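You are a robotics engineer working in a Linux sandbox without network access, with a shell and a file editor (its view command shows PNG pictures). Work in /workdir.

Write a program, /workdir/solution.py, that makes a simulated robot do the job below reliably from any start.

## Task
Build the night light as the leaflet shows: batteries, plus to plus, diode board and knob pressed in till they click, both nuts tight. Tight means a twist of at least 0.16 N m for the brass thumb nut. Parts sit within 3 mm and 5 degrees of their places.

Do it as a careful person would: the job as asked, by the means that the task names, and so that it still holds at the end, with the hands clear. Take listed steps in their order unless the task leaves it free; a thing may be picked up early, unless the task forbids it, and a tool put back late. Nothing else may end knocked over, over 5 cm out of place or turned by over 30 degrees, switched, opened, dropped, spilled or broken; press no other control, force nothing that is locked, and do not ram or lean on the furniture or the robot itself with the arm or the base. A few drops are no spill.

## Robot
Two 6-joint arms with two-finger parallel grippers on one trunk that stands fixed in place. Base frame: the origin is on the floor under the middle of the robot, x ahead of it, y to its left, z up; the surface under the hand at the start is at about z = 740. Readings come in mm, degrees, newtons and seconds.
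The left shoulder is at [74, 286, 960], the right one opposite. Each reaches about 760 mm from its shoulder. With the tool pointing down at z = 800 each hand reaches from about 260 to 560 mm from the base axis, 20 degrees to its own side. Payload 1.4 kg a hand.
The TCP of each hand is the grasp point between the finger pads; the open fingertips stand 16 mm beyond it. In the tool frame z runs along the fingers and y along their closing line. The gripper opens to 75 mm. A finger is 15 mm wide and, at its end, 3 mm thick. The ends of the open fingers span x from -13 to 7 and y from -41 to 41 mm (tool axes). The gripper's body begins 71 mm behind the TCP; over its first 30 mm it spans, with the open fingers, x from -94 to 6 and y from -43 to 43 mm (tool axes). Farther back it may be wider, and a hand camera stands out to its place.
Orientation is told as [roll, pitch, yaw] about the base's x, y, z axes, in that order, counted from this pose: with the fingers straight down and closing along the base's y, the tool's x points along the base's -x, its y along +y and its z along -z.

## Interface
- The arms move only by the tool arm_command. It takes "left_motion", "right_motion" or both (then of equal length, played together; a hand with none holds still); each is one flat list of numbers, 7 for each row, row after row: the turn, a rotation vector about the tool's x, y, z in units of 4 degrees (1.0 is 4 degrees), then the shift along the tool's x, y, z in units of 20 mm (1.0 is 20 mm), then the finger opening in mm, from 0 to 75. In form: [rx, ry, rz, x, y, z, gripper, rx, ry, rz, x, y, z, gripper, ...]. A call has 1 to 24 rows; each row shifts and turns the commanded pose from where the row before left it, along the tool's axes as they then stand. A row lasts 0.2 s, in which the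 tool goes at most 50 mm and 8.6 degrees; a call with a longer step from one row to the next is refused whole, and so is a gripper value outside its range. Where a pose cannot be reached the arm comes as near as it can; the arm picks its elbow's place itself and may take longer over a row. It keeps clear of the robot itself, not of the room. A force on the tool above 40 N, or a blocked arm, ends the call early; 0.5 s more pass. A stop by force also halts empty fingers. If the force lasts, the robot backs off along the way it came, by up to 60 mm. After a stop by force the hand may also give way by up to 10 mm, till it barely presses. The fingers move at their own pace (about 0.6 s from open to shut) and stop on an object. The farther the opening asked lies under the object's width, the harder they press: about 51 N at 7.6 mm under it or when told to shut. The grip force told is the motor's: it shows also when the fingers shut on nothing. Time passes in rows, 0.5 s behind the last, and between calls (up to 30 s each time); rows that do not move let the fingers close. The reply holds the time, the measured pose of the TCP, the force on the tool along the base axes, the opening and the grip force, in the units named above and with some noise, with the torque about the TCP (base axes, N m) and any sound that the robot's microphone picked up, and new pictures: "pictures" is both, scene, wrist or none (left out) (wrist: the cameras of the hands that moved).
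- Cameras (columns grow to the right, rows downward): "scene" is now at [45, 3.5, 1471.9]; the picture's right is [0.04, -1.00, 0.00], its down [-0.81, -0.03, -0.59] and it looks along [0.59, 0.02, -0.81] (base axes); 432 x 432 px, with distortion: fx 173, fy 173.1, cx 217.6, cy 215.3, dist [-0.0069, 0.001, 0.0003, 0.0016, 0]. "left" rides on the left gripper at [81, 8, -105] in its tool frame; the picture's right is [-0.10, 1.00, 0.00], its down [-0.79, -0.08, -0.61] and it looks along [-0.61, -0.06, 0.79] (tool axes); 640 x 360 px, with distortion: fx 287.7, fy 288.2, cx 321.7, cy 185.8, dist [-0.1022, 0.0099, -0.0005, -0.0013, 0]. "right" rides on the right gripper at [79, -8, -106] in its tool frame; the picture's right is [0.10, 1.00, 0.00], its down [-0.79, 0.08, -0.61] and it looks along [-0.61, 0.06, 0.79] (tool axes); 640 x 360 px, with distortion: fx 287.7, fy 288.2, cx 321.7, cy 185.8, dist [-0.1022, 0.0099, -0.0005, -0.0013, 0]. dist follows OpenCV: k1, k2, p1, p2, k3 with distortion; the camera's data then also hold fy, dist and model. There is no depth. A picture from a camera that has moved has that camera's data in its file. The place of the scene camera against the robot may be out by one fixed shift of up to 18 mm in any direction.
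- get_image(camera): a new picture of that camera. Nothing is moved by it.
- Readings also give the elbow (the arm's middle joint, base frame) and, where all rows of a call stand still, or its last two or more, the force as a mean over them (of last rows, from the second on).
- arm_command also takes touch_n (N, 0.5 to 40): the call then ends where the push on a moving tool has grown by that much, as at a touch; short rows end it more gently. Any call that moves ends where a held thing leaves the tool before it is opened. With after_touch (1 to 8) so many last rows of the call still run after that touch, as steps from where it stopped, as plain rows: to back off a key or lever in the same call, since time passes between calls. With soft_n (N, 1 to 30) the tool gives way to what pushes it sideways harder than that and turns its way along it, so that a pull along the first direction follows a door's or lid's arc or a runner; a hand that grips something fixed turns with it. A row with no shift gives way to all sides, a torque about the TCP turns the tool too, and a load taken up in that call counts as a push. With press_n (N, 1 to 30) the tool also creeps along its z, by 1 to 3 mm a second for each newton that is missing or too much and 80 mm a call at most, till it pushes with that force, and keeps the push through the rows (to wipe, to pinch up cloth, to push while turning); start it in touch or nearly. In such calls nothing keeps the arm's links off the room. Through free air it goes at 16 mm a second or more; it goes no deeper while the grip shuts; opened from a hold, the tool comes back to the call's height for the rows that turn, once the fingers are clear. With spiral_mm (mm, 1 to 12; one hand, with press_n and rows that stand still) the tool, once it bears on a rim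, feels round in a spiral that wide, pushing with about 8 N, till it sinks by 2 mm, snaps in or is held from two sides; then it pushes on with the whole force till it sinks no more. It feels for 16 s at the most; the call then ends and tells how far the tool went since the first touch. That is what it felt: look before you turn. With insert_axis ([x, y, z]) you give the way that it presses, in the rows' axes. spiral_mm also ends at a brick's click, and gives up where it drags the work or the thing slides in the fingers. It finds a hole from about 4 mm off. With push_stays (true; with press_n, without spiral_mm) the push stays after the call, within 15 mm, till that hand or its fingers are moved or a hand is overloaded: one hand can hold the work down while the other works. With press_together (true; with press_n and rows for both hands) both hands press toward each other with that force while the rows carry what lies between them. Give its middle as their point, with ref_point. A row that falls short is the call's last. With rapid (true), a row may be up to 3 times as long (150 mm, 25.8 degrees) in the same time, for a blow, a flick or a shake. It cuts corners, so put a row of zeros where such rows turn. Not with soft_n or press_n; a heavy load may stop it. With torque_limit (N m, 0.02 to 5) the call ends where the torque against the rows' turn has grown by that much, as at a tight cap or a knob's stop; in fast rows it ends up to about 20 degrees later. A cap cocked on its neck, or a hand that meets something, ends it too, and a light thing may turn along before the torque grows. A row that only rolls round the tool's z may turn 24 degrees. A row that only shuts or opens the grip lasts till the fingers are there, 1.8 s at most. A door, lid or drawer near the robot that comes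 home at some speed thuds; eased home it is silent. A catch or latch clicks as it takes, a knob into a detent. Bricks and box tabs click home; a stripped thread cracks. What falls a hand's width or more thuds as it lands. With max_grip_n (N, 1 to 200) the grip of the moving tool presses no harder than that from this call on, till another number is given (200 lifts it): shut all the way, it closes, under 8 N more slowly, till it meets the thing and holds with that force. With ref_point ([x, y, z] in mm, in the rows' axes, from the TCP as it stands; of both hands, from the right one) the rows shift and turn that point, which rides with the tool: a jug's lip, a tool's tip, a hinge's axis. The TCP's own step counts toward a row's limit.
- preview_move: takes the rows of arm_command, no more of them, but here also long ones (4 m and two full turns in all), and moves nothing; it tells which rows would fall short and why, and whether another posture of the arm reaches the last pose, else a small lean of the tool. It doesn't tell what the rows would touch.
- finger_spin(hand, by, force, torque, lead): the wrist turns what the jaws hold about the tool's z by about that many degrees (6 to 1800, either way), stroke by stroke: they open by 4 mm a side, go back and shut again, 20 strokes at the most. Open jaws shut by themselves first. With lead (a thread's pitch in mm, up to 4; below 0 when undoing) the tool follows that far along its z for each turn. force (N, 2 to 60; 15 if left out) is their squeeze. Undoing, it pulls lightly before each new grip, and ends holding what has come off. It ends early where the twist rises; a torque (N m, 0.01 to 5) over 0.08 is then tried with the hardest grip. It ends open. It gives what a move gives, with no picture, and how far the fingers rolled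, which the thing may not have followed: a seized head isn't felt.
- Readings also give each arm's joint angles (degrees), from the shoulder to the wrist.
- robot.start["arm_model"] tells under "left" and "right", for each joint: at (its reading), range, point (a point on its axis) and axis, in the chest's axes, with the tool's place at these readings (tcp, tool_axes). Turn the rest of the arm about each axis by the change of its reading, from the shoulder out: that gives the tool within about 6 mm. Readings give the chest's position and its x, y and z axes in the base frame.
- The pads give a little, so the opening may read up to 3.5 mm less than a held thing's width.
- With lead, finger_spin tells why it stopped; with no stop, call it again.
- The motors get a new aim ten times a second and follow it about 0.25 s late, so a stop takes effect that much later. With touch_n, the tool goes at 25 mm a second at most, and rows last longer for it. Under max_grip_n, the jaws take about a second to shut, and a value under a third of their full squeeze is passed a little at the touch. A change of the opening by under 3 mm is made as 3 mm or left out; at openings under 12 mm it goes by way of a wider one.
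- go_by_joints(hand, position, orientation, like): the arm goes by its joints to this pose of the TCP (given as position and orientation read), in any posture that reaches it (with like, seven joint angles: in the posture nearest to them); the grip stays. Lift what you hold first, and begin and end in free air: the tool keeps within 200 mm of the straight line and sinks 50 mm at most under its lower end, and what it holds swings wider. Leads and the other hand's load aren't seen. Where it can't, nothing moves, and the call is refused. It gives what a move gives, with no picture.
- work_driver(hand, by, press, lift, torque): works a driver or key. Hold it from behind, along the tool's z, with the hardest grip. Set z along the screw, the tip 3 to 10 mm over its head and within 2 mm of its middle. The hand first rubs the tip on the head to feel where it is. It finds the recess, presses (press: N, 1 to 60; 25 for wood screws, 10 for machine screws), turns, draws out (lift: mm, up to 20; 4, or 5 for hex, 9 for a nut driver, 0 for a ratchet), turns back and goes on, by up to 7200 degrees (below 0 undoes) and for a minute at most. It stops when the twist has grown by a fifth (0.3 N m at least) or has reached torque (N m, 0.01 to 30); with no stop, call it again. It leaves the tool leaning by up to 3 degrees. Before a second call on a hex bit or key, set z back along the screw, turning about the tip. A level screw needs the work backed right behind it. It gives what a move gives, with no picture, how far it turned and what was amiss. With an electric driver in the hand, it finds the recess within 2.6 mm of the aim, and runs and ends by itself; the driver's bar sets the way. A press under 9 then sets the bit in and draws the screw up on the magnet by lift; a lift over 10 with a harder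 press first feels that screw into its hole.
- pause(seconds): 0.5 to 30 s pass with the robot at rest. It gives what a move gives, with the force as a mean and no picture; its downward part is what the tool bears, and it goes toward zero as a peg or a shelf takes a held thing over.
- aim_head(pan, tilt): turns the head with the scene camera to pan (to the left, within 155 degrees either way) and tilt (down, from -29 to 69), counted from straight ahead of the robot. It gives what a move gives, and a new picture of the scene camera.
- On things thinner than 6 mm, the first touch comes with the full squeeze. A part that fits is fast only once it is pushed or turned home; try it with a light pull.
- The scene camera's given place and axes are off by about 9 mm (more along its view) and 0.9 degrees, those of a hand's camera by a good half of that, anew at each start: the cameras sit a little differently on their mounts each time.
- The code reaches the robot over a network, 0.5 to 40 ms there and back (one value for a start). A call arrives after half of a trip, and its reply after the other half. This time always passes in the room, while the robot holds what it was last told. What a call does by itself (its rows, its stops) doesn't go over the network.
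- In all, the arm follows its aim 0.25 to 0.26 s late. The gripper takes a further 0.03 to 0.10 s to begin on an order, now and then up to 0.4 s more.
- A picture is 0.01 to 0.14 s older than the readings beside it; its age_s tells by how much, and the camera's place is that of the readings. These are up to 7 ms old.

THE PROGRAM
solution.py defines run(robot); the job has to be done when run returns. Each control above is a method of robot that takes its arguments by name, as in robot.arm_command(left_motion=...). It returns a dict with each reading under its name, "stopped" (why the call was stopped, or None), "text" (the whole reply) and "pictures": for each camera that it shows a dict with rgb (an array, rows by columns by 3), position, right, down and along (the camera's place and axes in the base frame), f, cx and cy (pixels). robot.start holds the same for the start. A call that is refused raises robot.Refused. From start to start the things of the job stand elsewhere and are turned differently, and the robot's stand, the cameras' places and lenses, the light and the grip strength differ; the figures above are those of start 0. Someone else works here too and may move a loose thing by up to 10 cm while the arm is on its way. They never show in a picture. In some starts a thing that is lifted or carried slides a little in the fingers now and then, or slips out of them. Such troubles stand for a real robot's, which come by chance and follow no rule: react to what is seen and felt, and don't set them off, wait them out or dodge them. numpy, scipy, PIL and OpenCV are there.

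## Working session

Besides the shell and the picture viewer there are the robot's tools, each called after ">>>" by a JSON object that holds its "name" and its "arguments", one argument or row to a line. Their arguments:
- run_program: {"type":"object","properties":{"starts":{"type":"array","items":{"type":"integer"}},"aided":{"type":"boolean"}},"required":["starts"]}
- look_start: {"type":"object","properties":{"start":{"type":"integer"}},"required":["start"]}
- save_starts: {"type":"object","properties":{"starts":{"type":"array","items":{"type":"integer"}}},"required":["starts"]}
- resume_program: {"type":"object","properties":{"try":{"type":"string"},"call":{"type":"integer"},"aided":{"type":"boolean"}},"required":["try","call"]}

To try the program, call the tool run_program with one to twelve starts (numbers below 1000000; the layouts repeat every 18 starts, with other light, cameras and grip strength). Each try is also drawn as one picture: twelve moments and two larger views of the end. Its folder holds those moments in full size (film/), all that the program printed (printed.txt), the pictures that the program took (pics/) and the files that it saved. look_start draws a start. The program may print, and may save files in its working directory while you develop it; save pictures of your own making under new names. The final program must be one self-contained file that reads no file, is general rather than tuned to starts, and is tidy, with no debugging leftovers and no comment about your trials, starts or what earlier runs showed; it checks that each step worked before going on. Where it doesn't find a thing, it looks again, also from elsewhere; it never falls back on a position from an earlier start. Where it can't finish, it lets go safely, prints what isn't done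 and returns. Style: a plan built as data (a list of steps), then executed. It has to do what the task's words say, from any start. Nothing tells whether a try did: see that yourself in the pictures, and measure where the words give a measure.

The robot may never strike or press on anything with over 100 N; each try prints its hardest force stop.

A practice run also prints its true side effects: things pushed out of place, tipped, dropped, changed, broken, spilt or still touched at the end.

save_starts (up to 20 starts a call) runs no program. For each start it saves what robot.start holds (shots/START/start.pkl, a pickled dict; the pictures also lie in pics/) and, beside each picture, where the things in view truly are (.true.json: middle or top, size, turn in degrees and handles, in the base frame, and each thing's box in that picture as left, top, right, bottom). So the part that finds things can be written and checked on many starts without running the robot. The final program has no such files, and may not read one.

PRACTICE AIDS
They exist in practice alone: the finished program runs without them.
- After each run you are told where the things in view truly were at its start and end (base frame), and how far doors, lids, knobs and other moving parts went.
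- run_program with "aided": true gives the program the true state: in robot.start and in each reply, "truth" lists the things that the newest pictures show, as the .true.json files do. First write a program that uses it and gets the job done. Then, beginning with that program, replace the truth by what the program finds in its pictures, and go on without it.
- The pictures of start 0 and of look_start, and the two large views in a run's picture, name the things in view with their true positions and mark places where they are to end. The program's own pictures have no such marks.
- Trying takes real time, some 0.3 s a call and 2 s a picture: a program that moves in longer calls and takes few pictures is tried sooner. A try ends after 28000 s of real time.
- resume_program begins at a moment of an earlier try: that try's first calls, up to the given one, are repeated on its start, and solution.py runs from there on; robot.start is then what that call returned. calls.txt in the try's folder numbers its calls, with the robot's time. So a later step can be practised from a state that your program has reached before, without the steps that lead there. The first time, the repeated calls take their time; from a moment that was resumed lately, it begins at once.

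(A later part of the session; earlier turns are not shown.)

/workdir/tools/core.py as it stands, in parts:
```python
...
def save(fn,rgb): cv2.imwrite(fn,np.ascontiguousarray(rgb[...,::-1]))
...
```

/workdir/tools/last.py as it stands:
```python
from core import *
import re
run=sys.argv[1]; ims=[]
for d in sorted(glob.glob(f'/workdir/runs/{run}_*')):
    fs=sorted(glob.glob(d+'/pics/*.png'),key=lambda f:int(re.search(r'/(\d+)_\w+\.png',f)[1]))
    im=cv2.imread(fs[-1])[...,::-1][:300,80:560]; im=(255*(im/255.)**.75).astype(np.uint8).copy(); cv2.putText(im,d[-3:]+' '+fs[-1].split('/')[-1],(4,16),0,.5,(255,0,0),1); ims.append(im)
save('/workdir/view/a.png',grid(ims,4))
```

```bash
cd /workdir/tools; python3 last.py 045; cp ../view/a.png ../view/b.png; python3 mid.py 045
python3 - <<'EOF'
s=open('/tmp/end.py').read(); i=s.index('E={'); j=s.index('W=[')
s=s[:i]+'''E={252:[(373,26,-89),(373,26,763,91),(374,26,773,-89),(373,26,783,-89),(358,-14,799,-89),(374,-14,817,-89),(390,-13,834,-89),(373,50,797),(371,130,795),(376,-78,795)],
253:[(399,103,-119),(399,102,763,-119),(399,102,773,-119),(399,103,783,-119),(366,75,799,-119),(380,67,817,-119),(394,60,834,-119),(411,124,797),(450,194,795),(349,12,795)],
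254:[(325,25,150),(325,25,763,150),(325,25,773,150),(324,25,783,150),(298,59,799,150),(290,45,817,150),(282,31,834,150),(346,13,797),(235,77,795),(415,-27,795)],
255:[(379,4,91),(379,4,763,91),(379,4,773,91),(380,4,783,91),(395,45,799,91),(379,44,817,91),(363,44,834,91),(380,-20,797),(378,108,795),(381,-100,795)],
256:[(328,74,89),(328,75,763,89),(328,74,773,89),(328,74,783,89),(345,113,799,89),None,(313,114,834,89),(328,50,797),(326,-30,795),(330,178,795)],
257:[(294,156,-87),(295,156,763,93),(294,156,773,93),(294,156,783,-87),(280,116,799,-88),(296,117,817,-88),(312,117,834,-87),(293,180,797),(289,260,795),(299,52,795)],
258:[(368,1,-92),(368,1,763,-92),(368,1,773,-92),(368,1,783,-92),(351,-39,799,-92),(367,-40,817,-93),(382,-40,834,-93),(369,25,797),(372,105,795),(363,-103,795)],
259:[(368,152,-89),(368,153,763,91),(368,153,773,91),(368,153,783,-89),(352,112,799,-89),(368,112,817,-89),(384,113,834,-89),(368,176,797),(366,256,795),(370,48,795)],
260:[(335,96,-122),(335,97,763,58),(336,96,773,-122),(336,96,783,-122),(301,71,799,-122),(315,63,817,-122),(328,54,834,-122),(348,116,797),(391,184,795),(280,8,795)],
261:[(395,24,-110),(394,23,763,-110),(395,24,773,-111),(395,24,783,-111),(366,-8,799,-111),(381,-13,817,-110),(396,-19,834,-111),(403,46,797),(358,-74,795),(431,121,795)],
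262:[(369,5,-91),(369,5,763,-91),(369,5,773,89),(369,5,783,-91),(353,-35,799,-91),(369,-35,817,-91),(385,-35,834,-91),(370,29,797),(368,-99,795),(370,109,795)],
263:[(413,-1,-62),(413,-1,763,118),(412,-1,773,118),(412,-1,783,-62),(416,-44,799,-62),(431,-36,817,-62),(445,-29,834,-62),None,(461,-93,795),(364,91,795)]}
'''+s[j:]
exec(s)
EOF
```

```text
252 worst mm 1.2 worst deg 0
253 worst mm 1.1 worst deg 0
254 worst mm 1.0 worst deg 0
255 worst mm 1.0 worst deg 0
256 worst mm 1.0 worst deg 0
257 worst mm 1.0 worst deg 1
258 worst mm 1.4 worst deg 1
259 worst mm 1.0 worst deg 0
260 worst mm 1.5 worst deg 0
261 worst mm 1.5 worst deg 1
262 worst mm 0.8 worst deg 0
263 worst mm 1.7 worst deg 0
```

View /workdir/view/b.png

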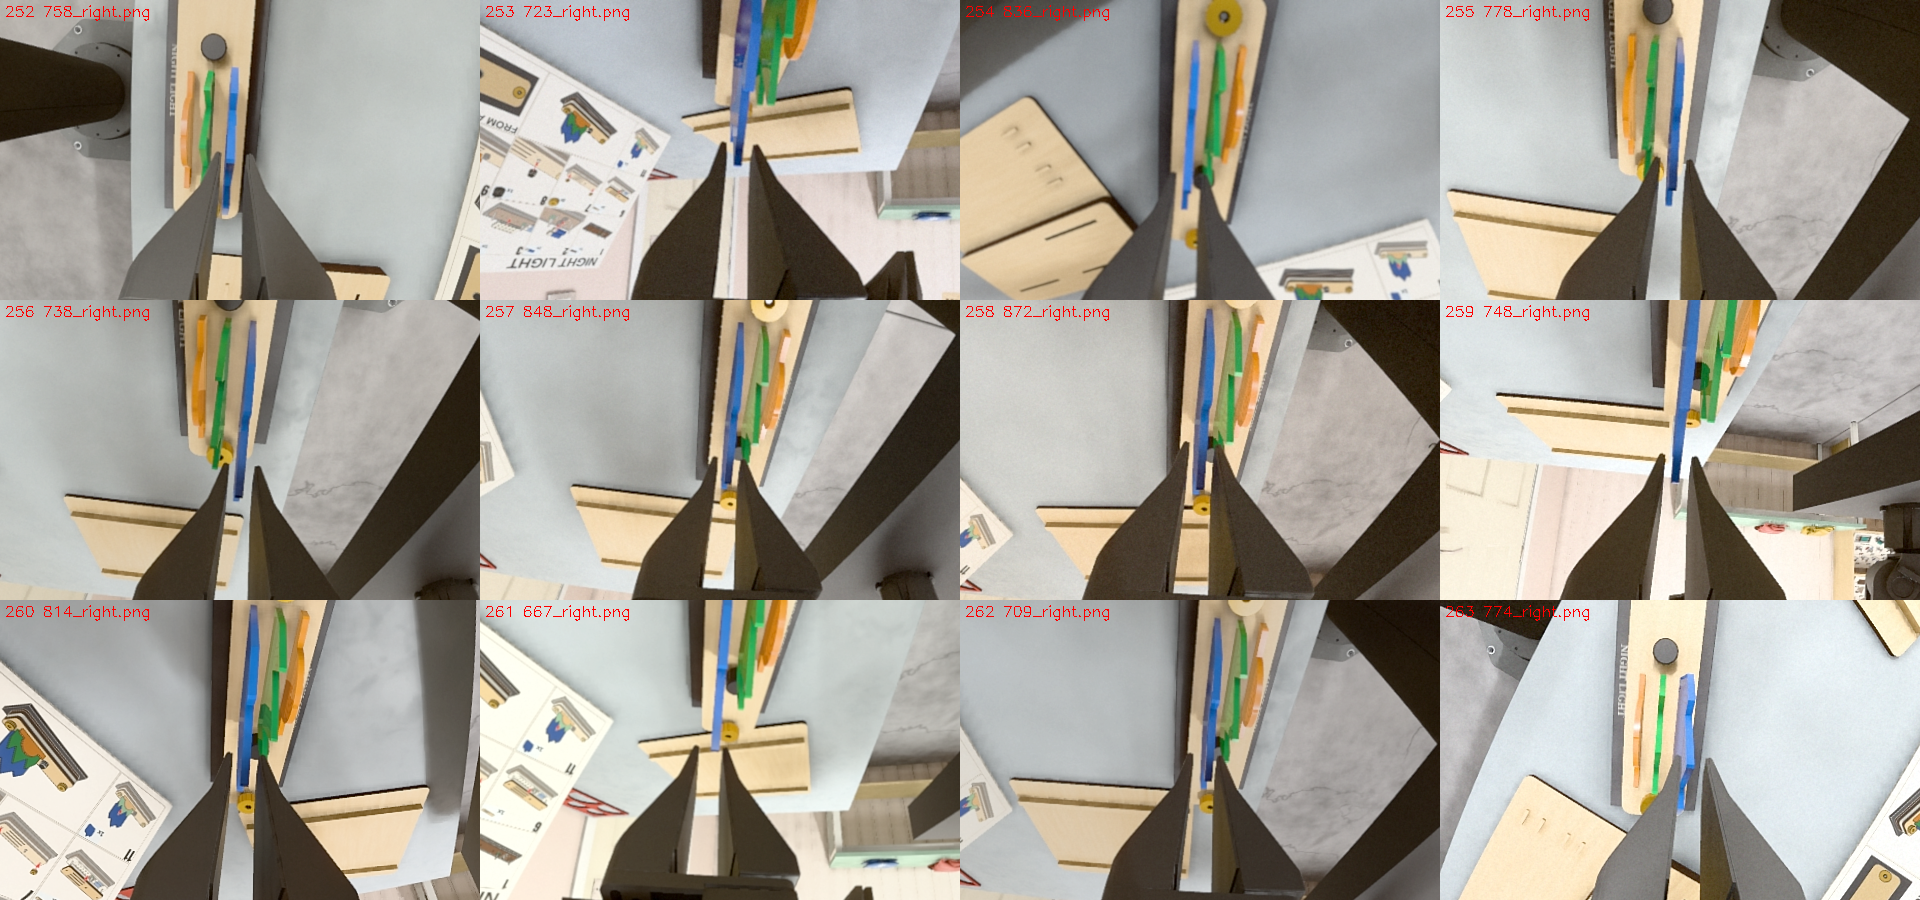

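View /workdir/view/a.png

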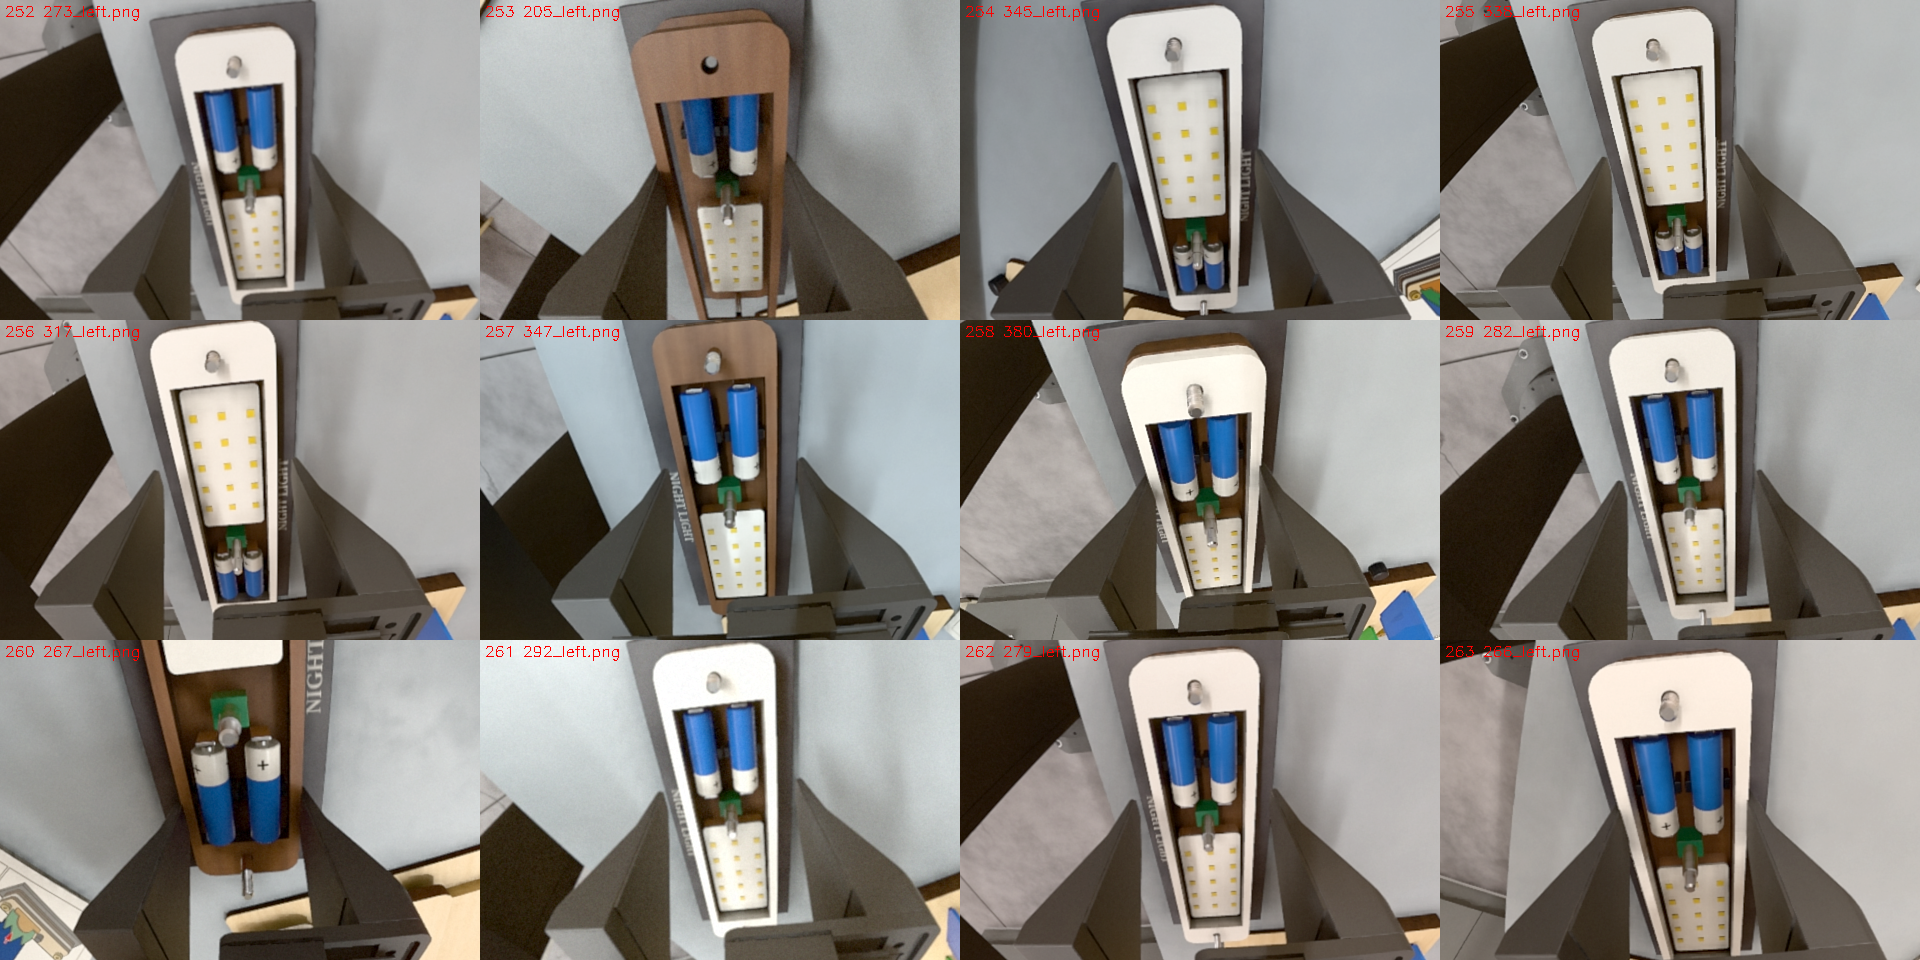

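```bash
cd /workdir; cmp solution.py final_044.py && echo same; wc -l solution.py; python -m py_compile solution.py && echo compiles; ls runs | tail -30; ls runs/044_start246; cat runs/044_start246/printed.txt | head -60; ls runs/044_start246/pics | grep png | wc -l
```

```text
same
2686 solution.py
compiles
042_start317
042_start323
043_start302
043_start310
043_start317
043_start319
044_start240
044_start241
044_start242
044_start243
044_start244
044_start245
044_start246
044_start247
044_start248
044_start249
044_start250
044_start251
045_start252
045_start253
045_start254
045_start255
045_start256
045_start257
045_start258
045_start259
045_start260
045_start261
045_start262
045_start263
calls.txt
film
film.png
pics
printed.txt
solution.py
first nut: the nut is not where it was
The night light is built.
186
```

```bash
cd /workdir; ls runs/044_start246/pics | grep png | tr '\n' ' ' | head -c 6000; echo; grep -n "" runs/044_start246/calls.txt | head -5 | cut -c1-250; grep -c "" runs/044_start246/calls.txt
```

```text
000_left.png 000_right.png 000_scene.png 005_left.png 008_left.png 010_left.png 013_left.png 017_left.png 019_left.png 021_left.png 024_left.png 029_right.png 031_right.png 034_right.png 037_right.png 041_right.png 043_right.png 045_right.png 048_right.png 054_left.png 055_left.png 060_left.png 063_left.png 069_left.png 073_left.png 074_left.png 080_left.png 084_left.png 086_left.png 092_left.png 096_left.png 098_left.png 100_left.png 107_left.png 111_left.png 112_left.png 118_left.png 121_left.png 123_left.png 130_left.png 136_left.png 138_left.png 142_left.png 148_left.png 154_right.png 156_right.png 160_right.png 163_right.png 166_right.png 173_right.png 175_right.png 184_right.png 190_left.png 191_left.png 196_left.png 200_left.png 202_left.png 208_left.png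 210_left.png 212_left.png 215_left.png 219_left.png 222_left.png 224_left.png 225_left.png 231_left.png 233_left.png 235_left.png 241_left.png 244_left.png 249_left.png 252_left.png 255_left.png 258_left.png 260_left.png 261_left.png 266_left.png 268_left.png 270_left.png 276_left.png 279_left.png 282_left.png 285_left.png 288_left.png 292_right.png 295_right.png 298_right.png 300_right.png 302_right.png 305_right.png 306_right.png 310_right.png 312_right.png 314_right.png 320_right.png 322_right.png 324_right.png 325_right.png 330_right.png 337_right.png 346_right.png 354_right.png 363_right.png 370_right.png 377_right.png 385_right.png 392_right.png 399_right.png 407_right.png 413_right.png 416_right.png 418_right.png 425_right.png 428_right.png 433_right.png 437_left.png 439_left.png 443_left.png 445_left.png 447_left.png 454_left.png 457_left.png 460_left.png 465_left.png 466_left.png 470_left.png 477_left.png 483_left.png 489_left.png 496_left.png 502_left.png 508_left.png 514_left.png 521_left.png 527_left.png 533_left.png 538_left.png 540_left.png 541_left.png 547_left.png 550_left.png 552_left.png 558_left.png 563_left.png 566_left.png 574_left.png 580_right.png 581_right.png 585_right.png 587_right.png 589_right.png 593_right.png 599_right.png 601_right.png 605_right.png 610_right.png 611_left.png 617_right.png 624_right.png 630_right.png 632_right.png 635_right.png 637_right.png 640_right.png 642_right.png 644_right.png 651_right.png 654_right.png 656_right.png 660_right.png 665_right.png 669_right.png 674_right.png 676_right.png 679_right.png 682_right.png 684_right.png 689_right.png 691_right.png 693_right.png 695_right.png 701_right.png 703_right.png 705_right.png 707_right.png 710_right.png 
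1:1 0.7 s go_by_joints
2:2 5.1 s arm_command
3:3 5.8 s go_by_joints
4:4 9.8 s arm_command
5:5 10.7 s go_by_joints
663
```

```bash
cd /workdir; python - <<'E'
from PIL import Image, ImageDraw
names=['196_left','208_left','212_left','219_left','225_left','235_left','249_left','252_left','255_left','260_left','266_left','276_left']
W,H=640,360
im=Image.new('RGB',(W*3,H*4))
for i,n in enumerate(names):
    p=Image.open(f'runs/044_start246/pics/{n}.png').convert('RGB')
    ImageDraw.Draw(p).text((5,5),n,fill=(255,0,0))
    im.paste(p,((i%3)*W,(i//3)*H))
im.save('/tmp/chk246.png')
E
```

```text
(no output)
```

View /tmp/chk246.png

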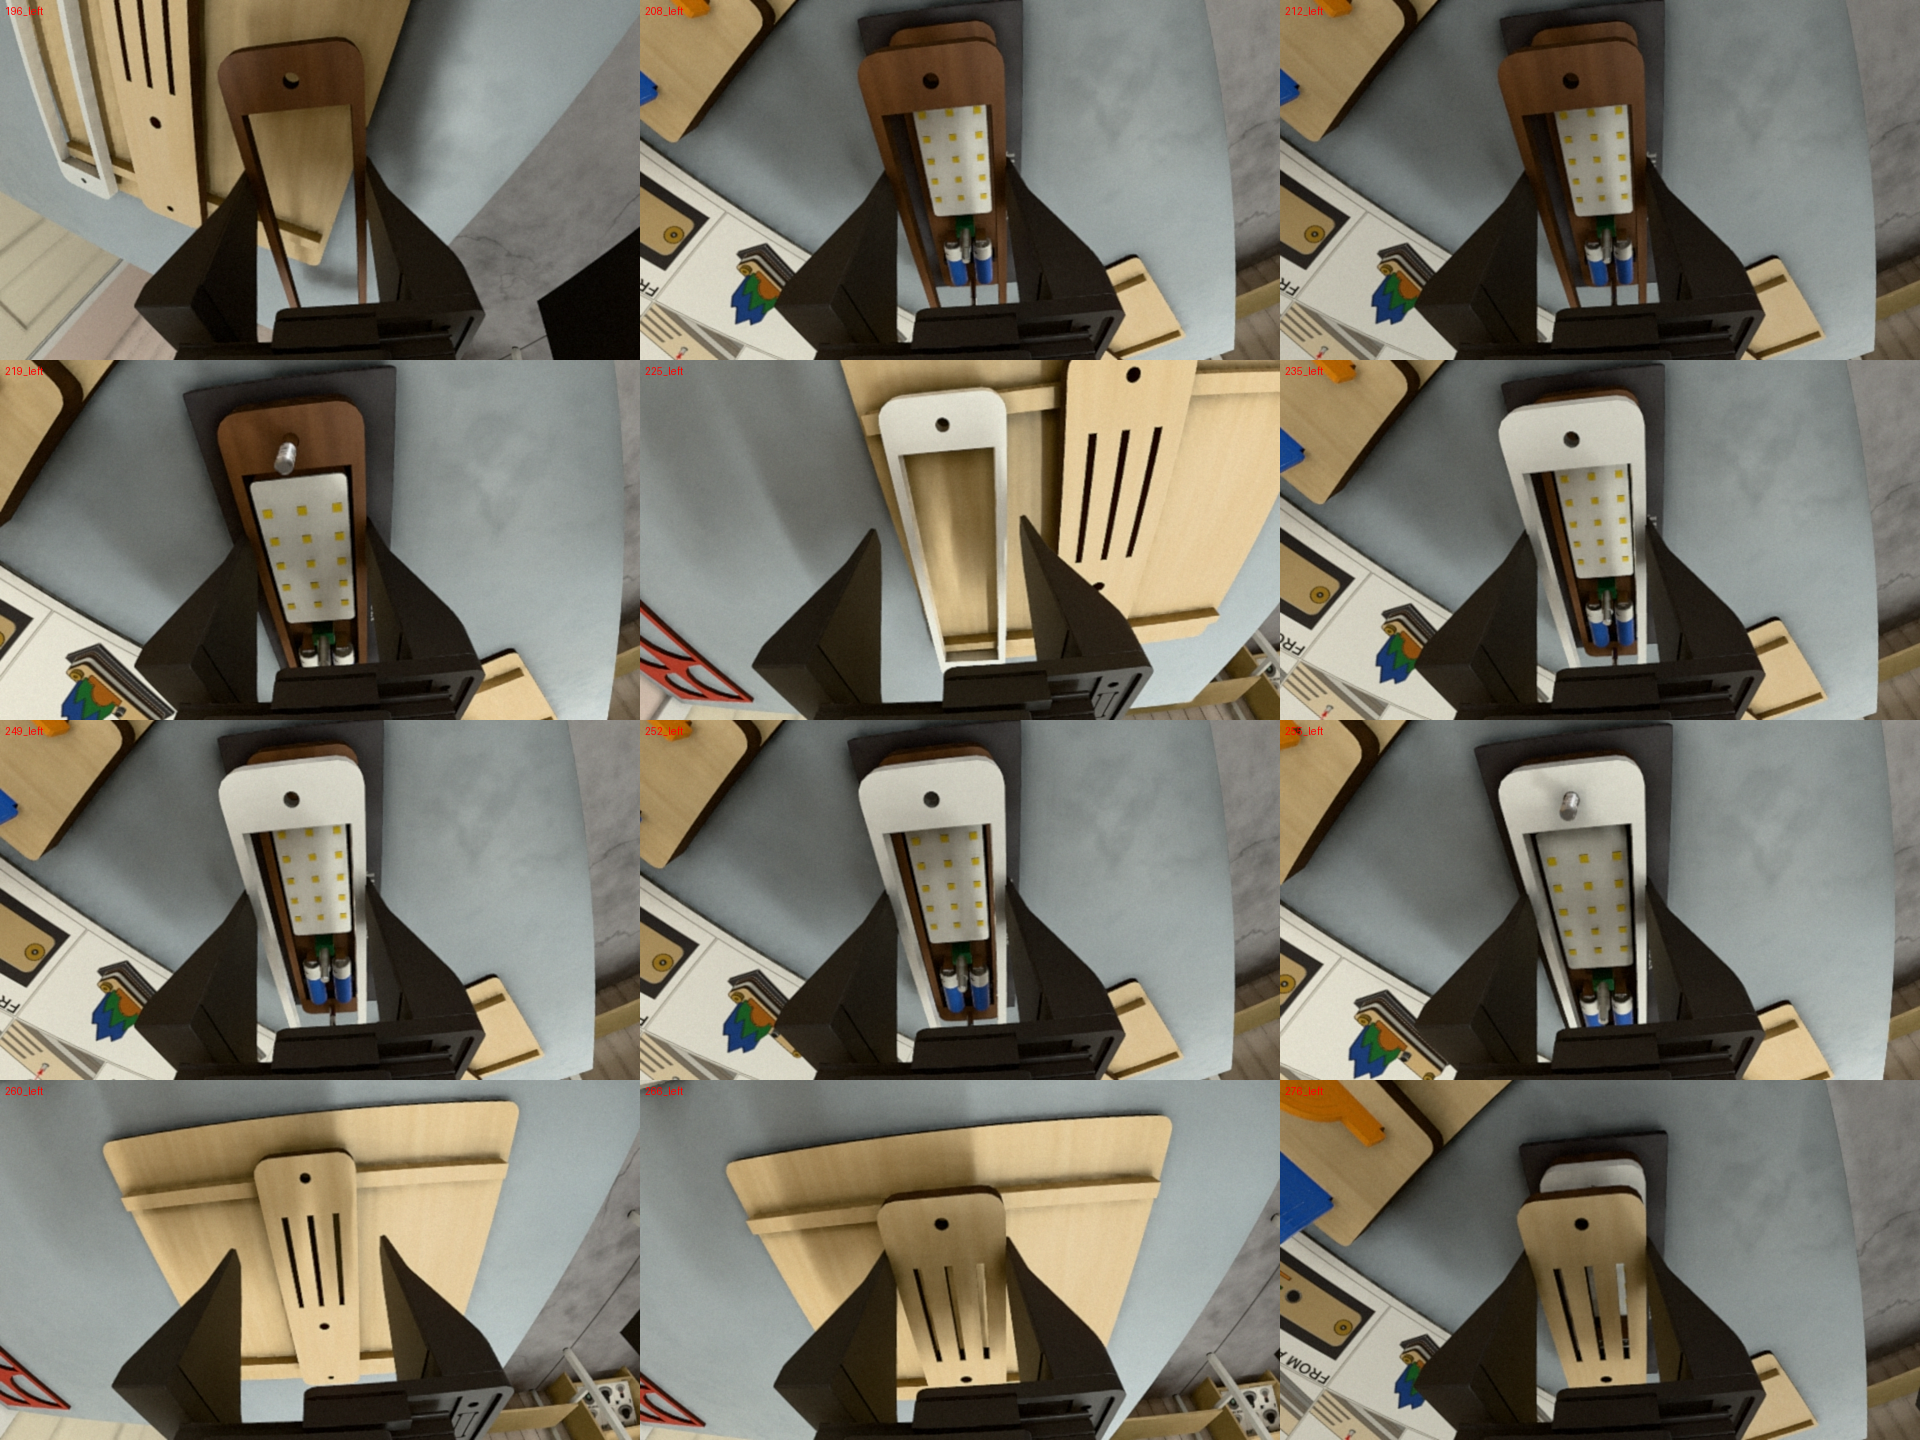

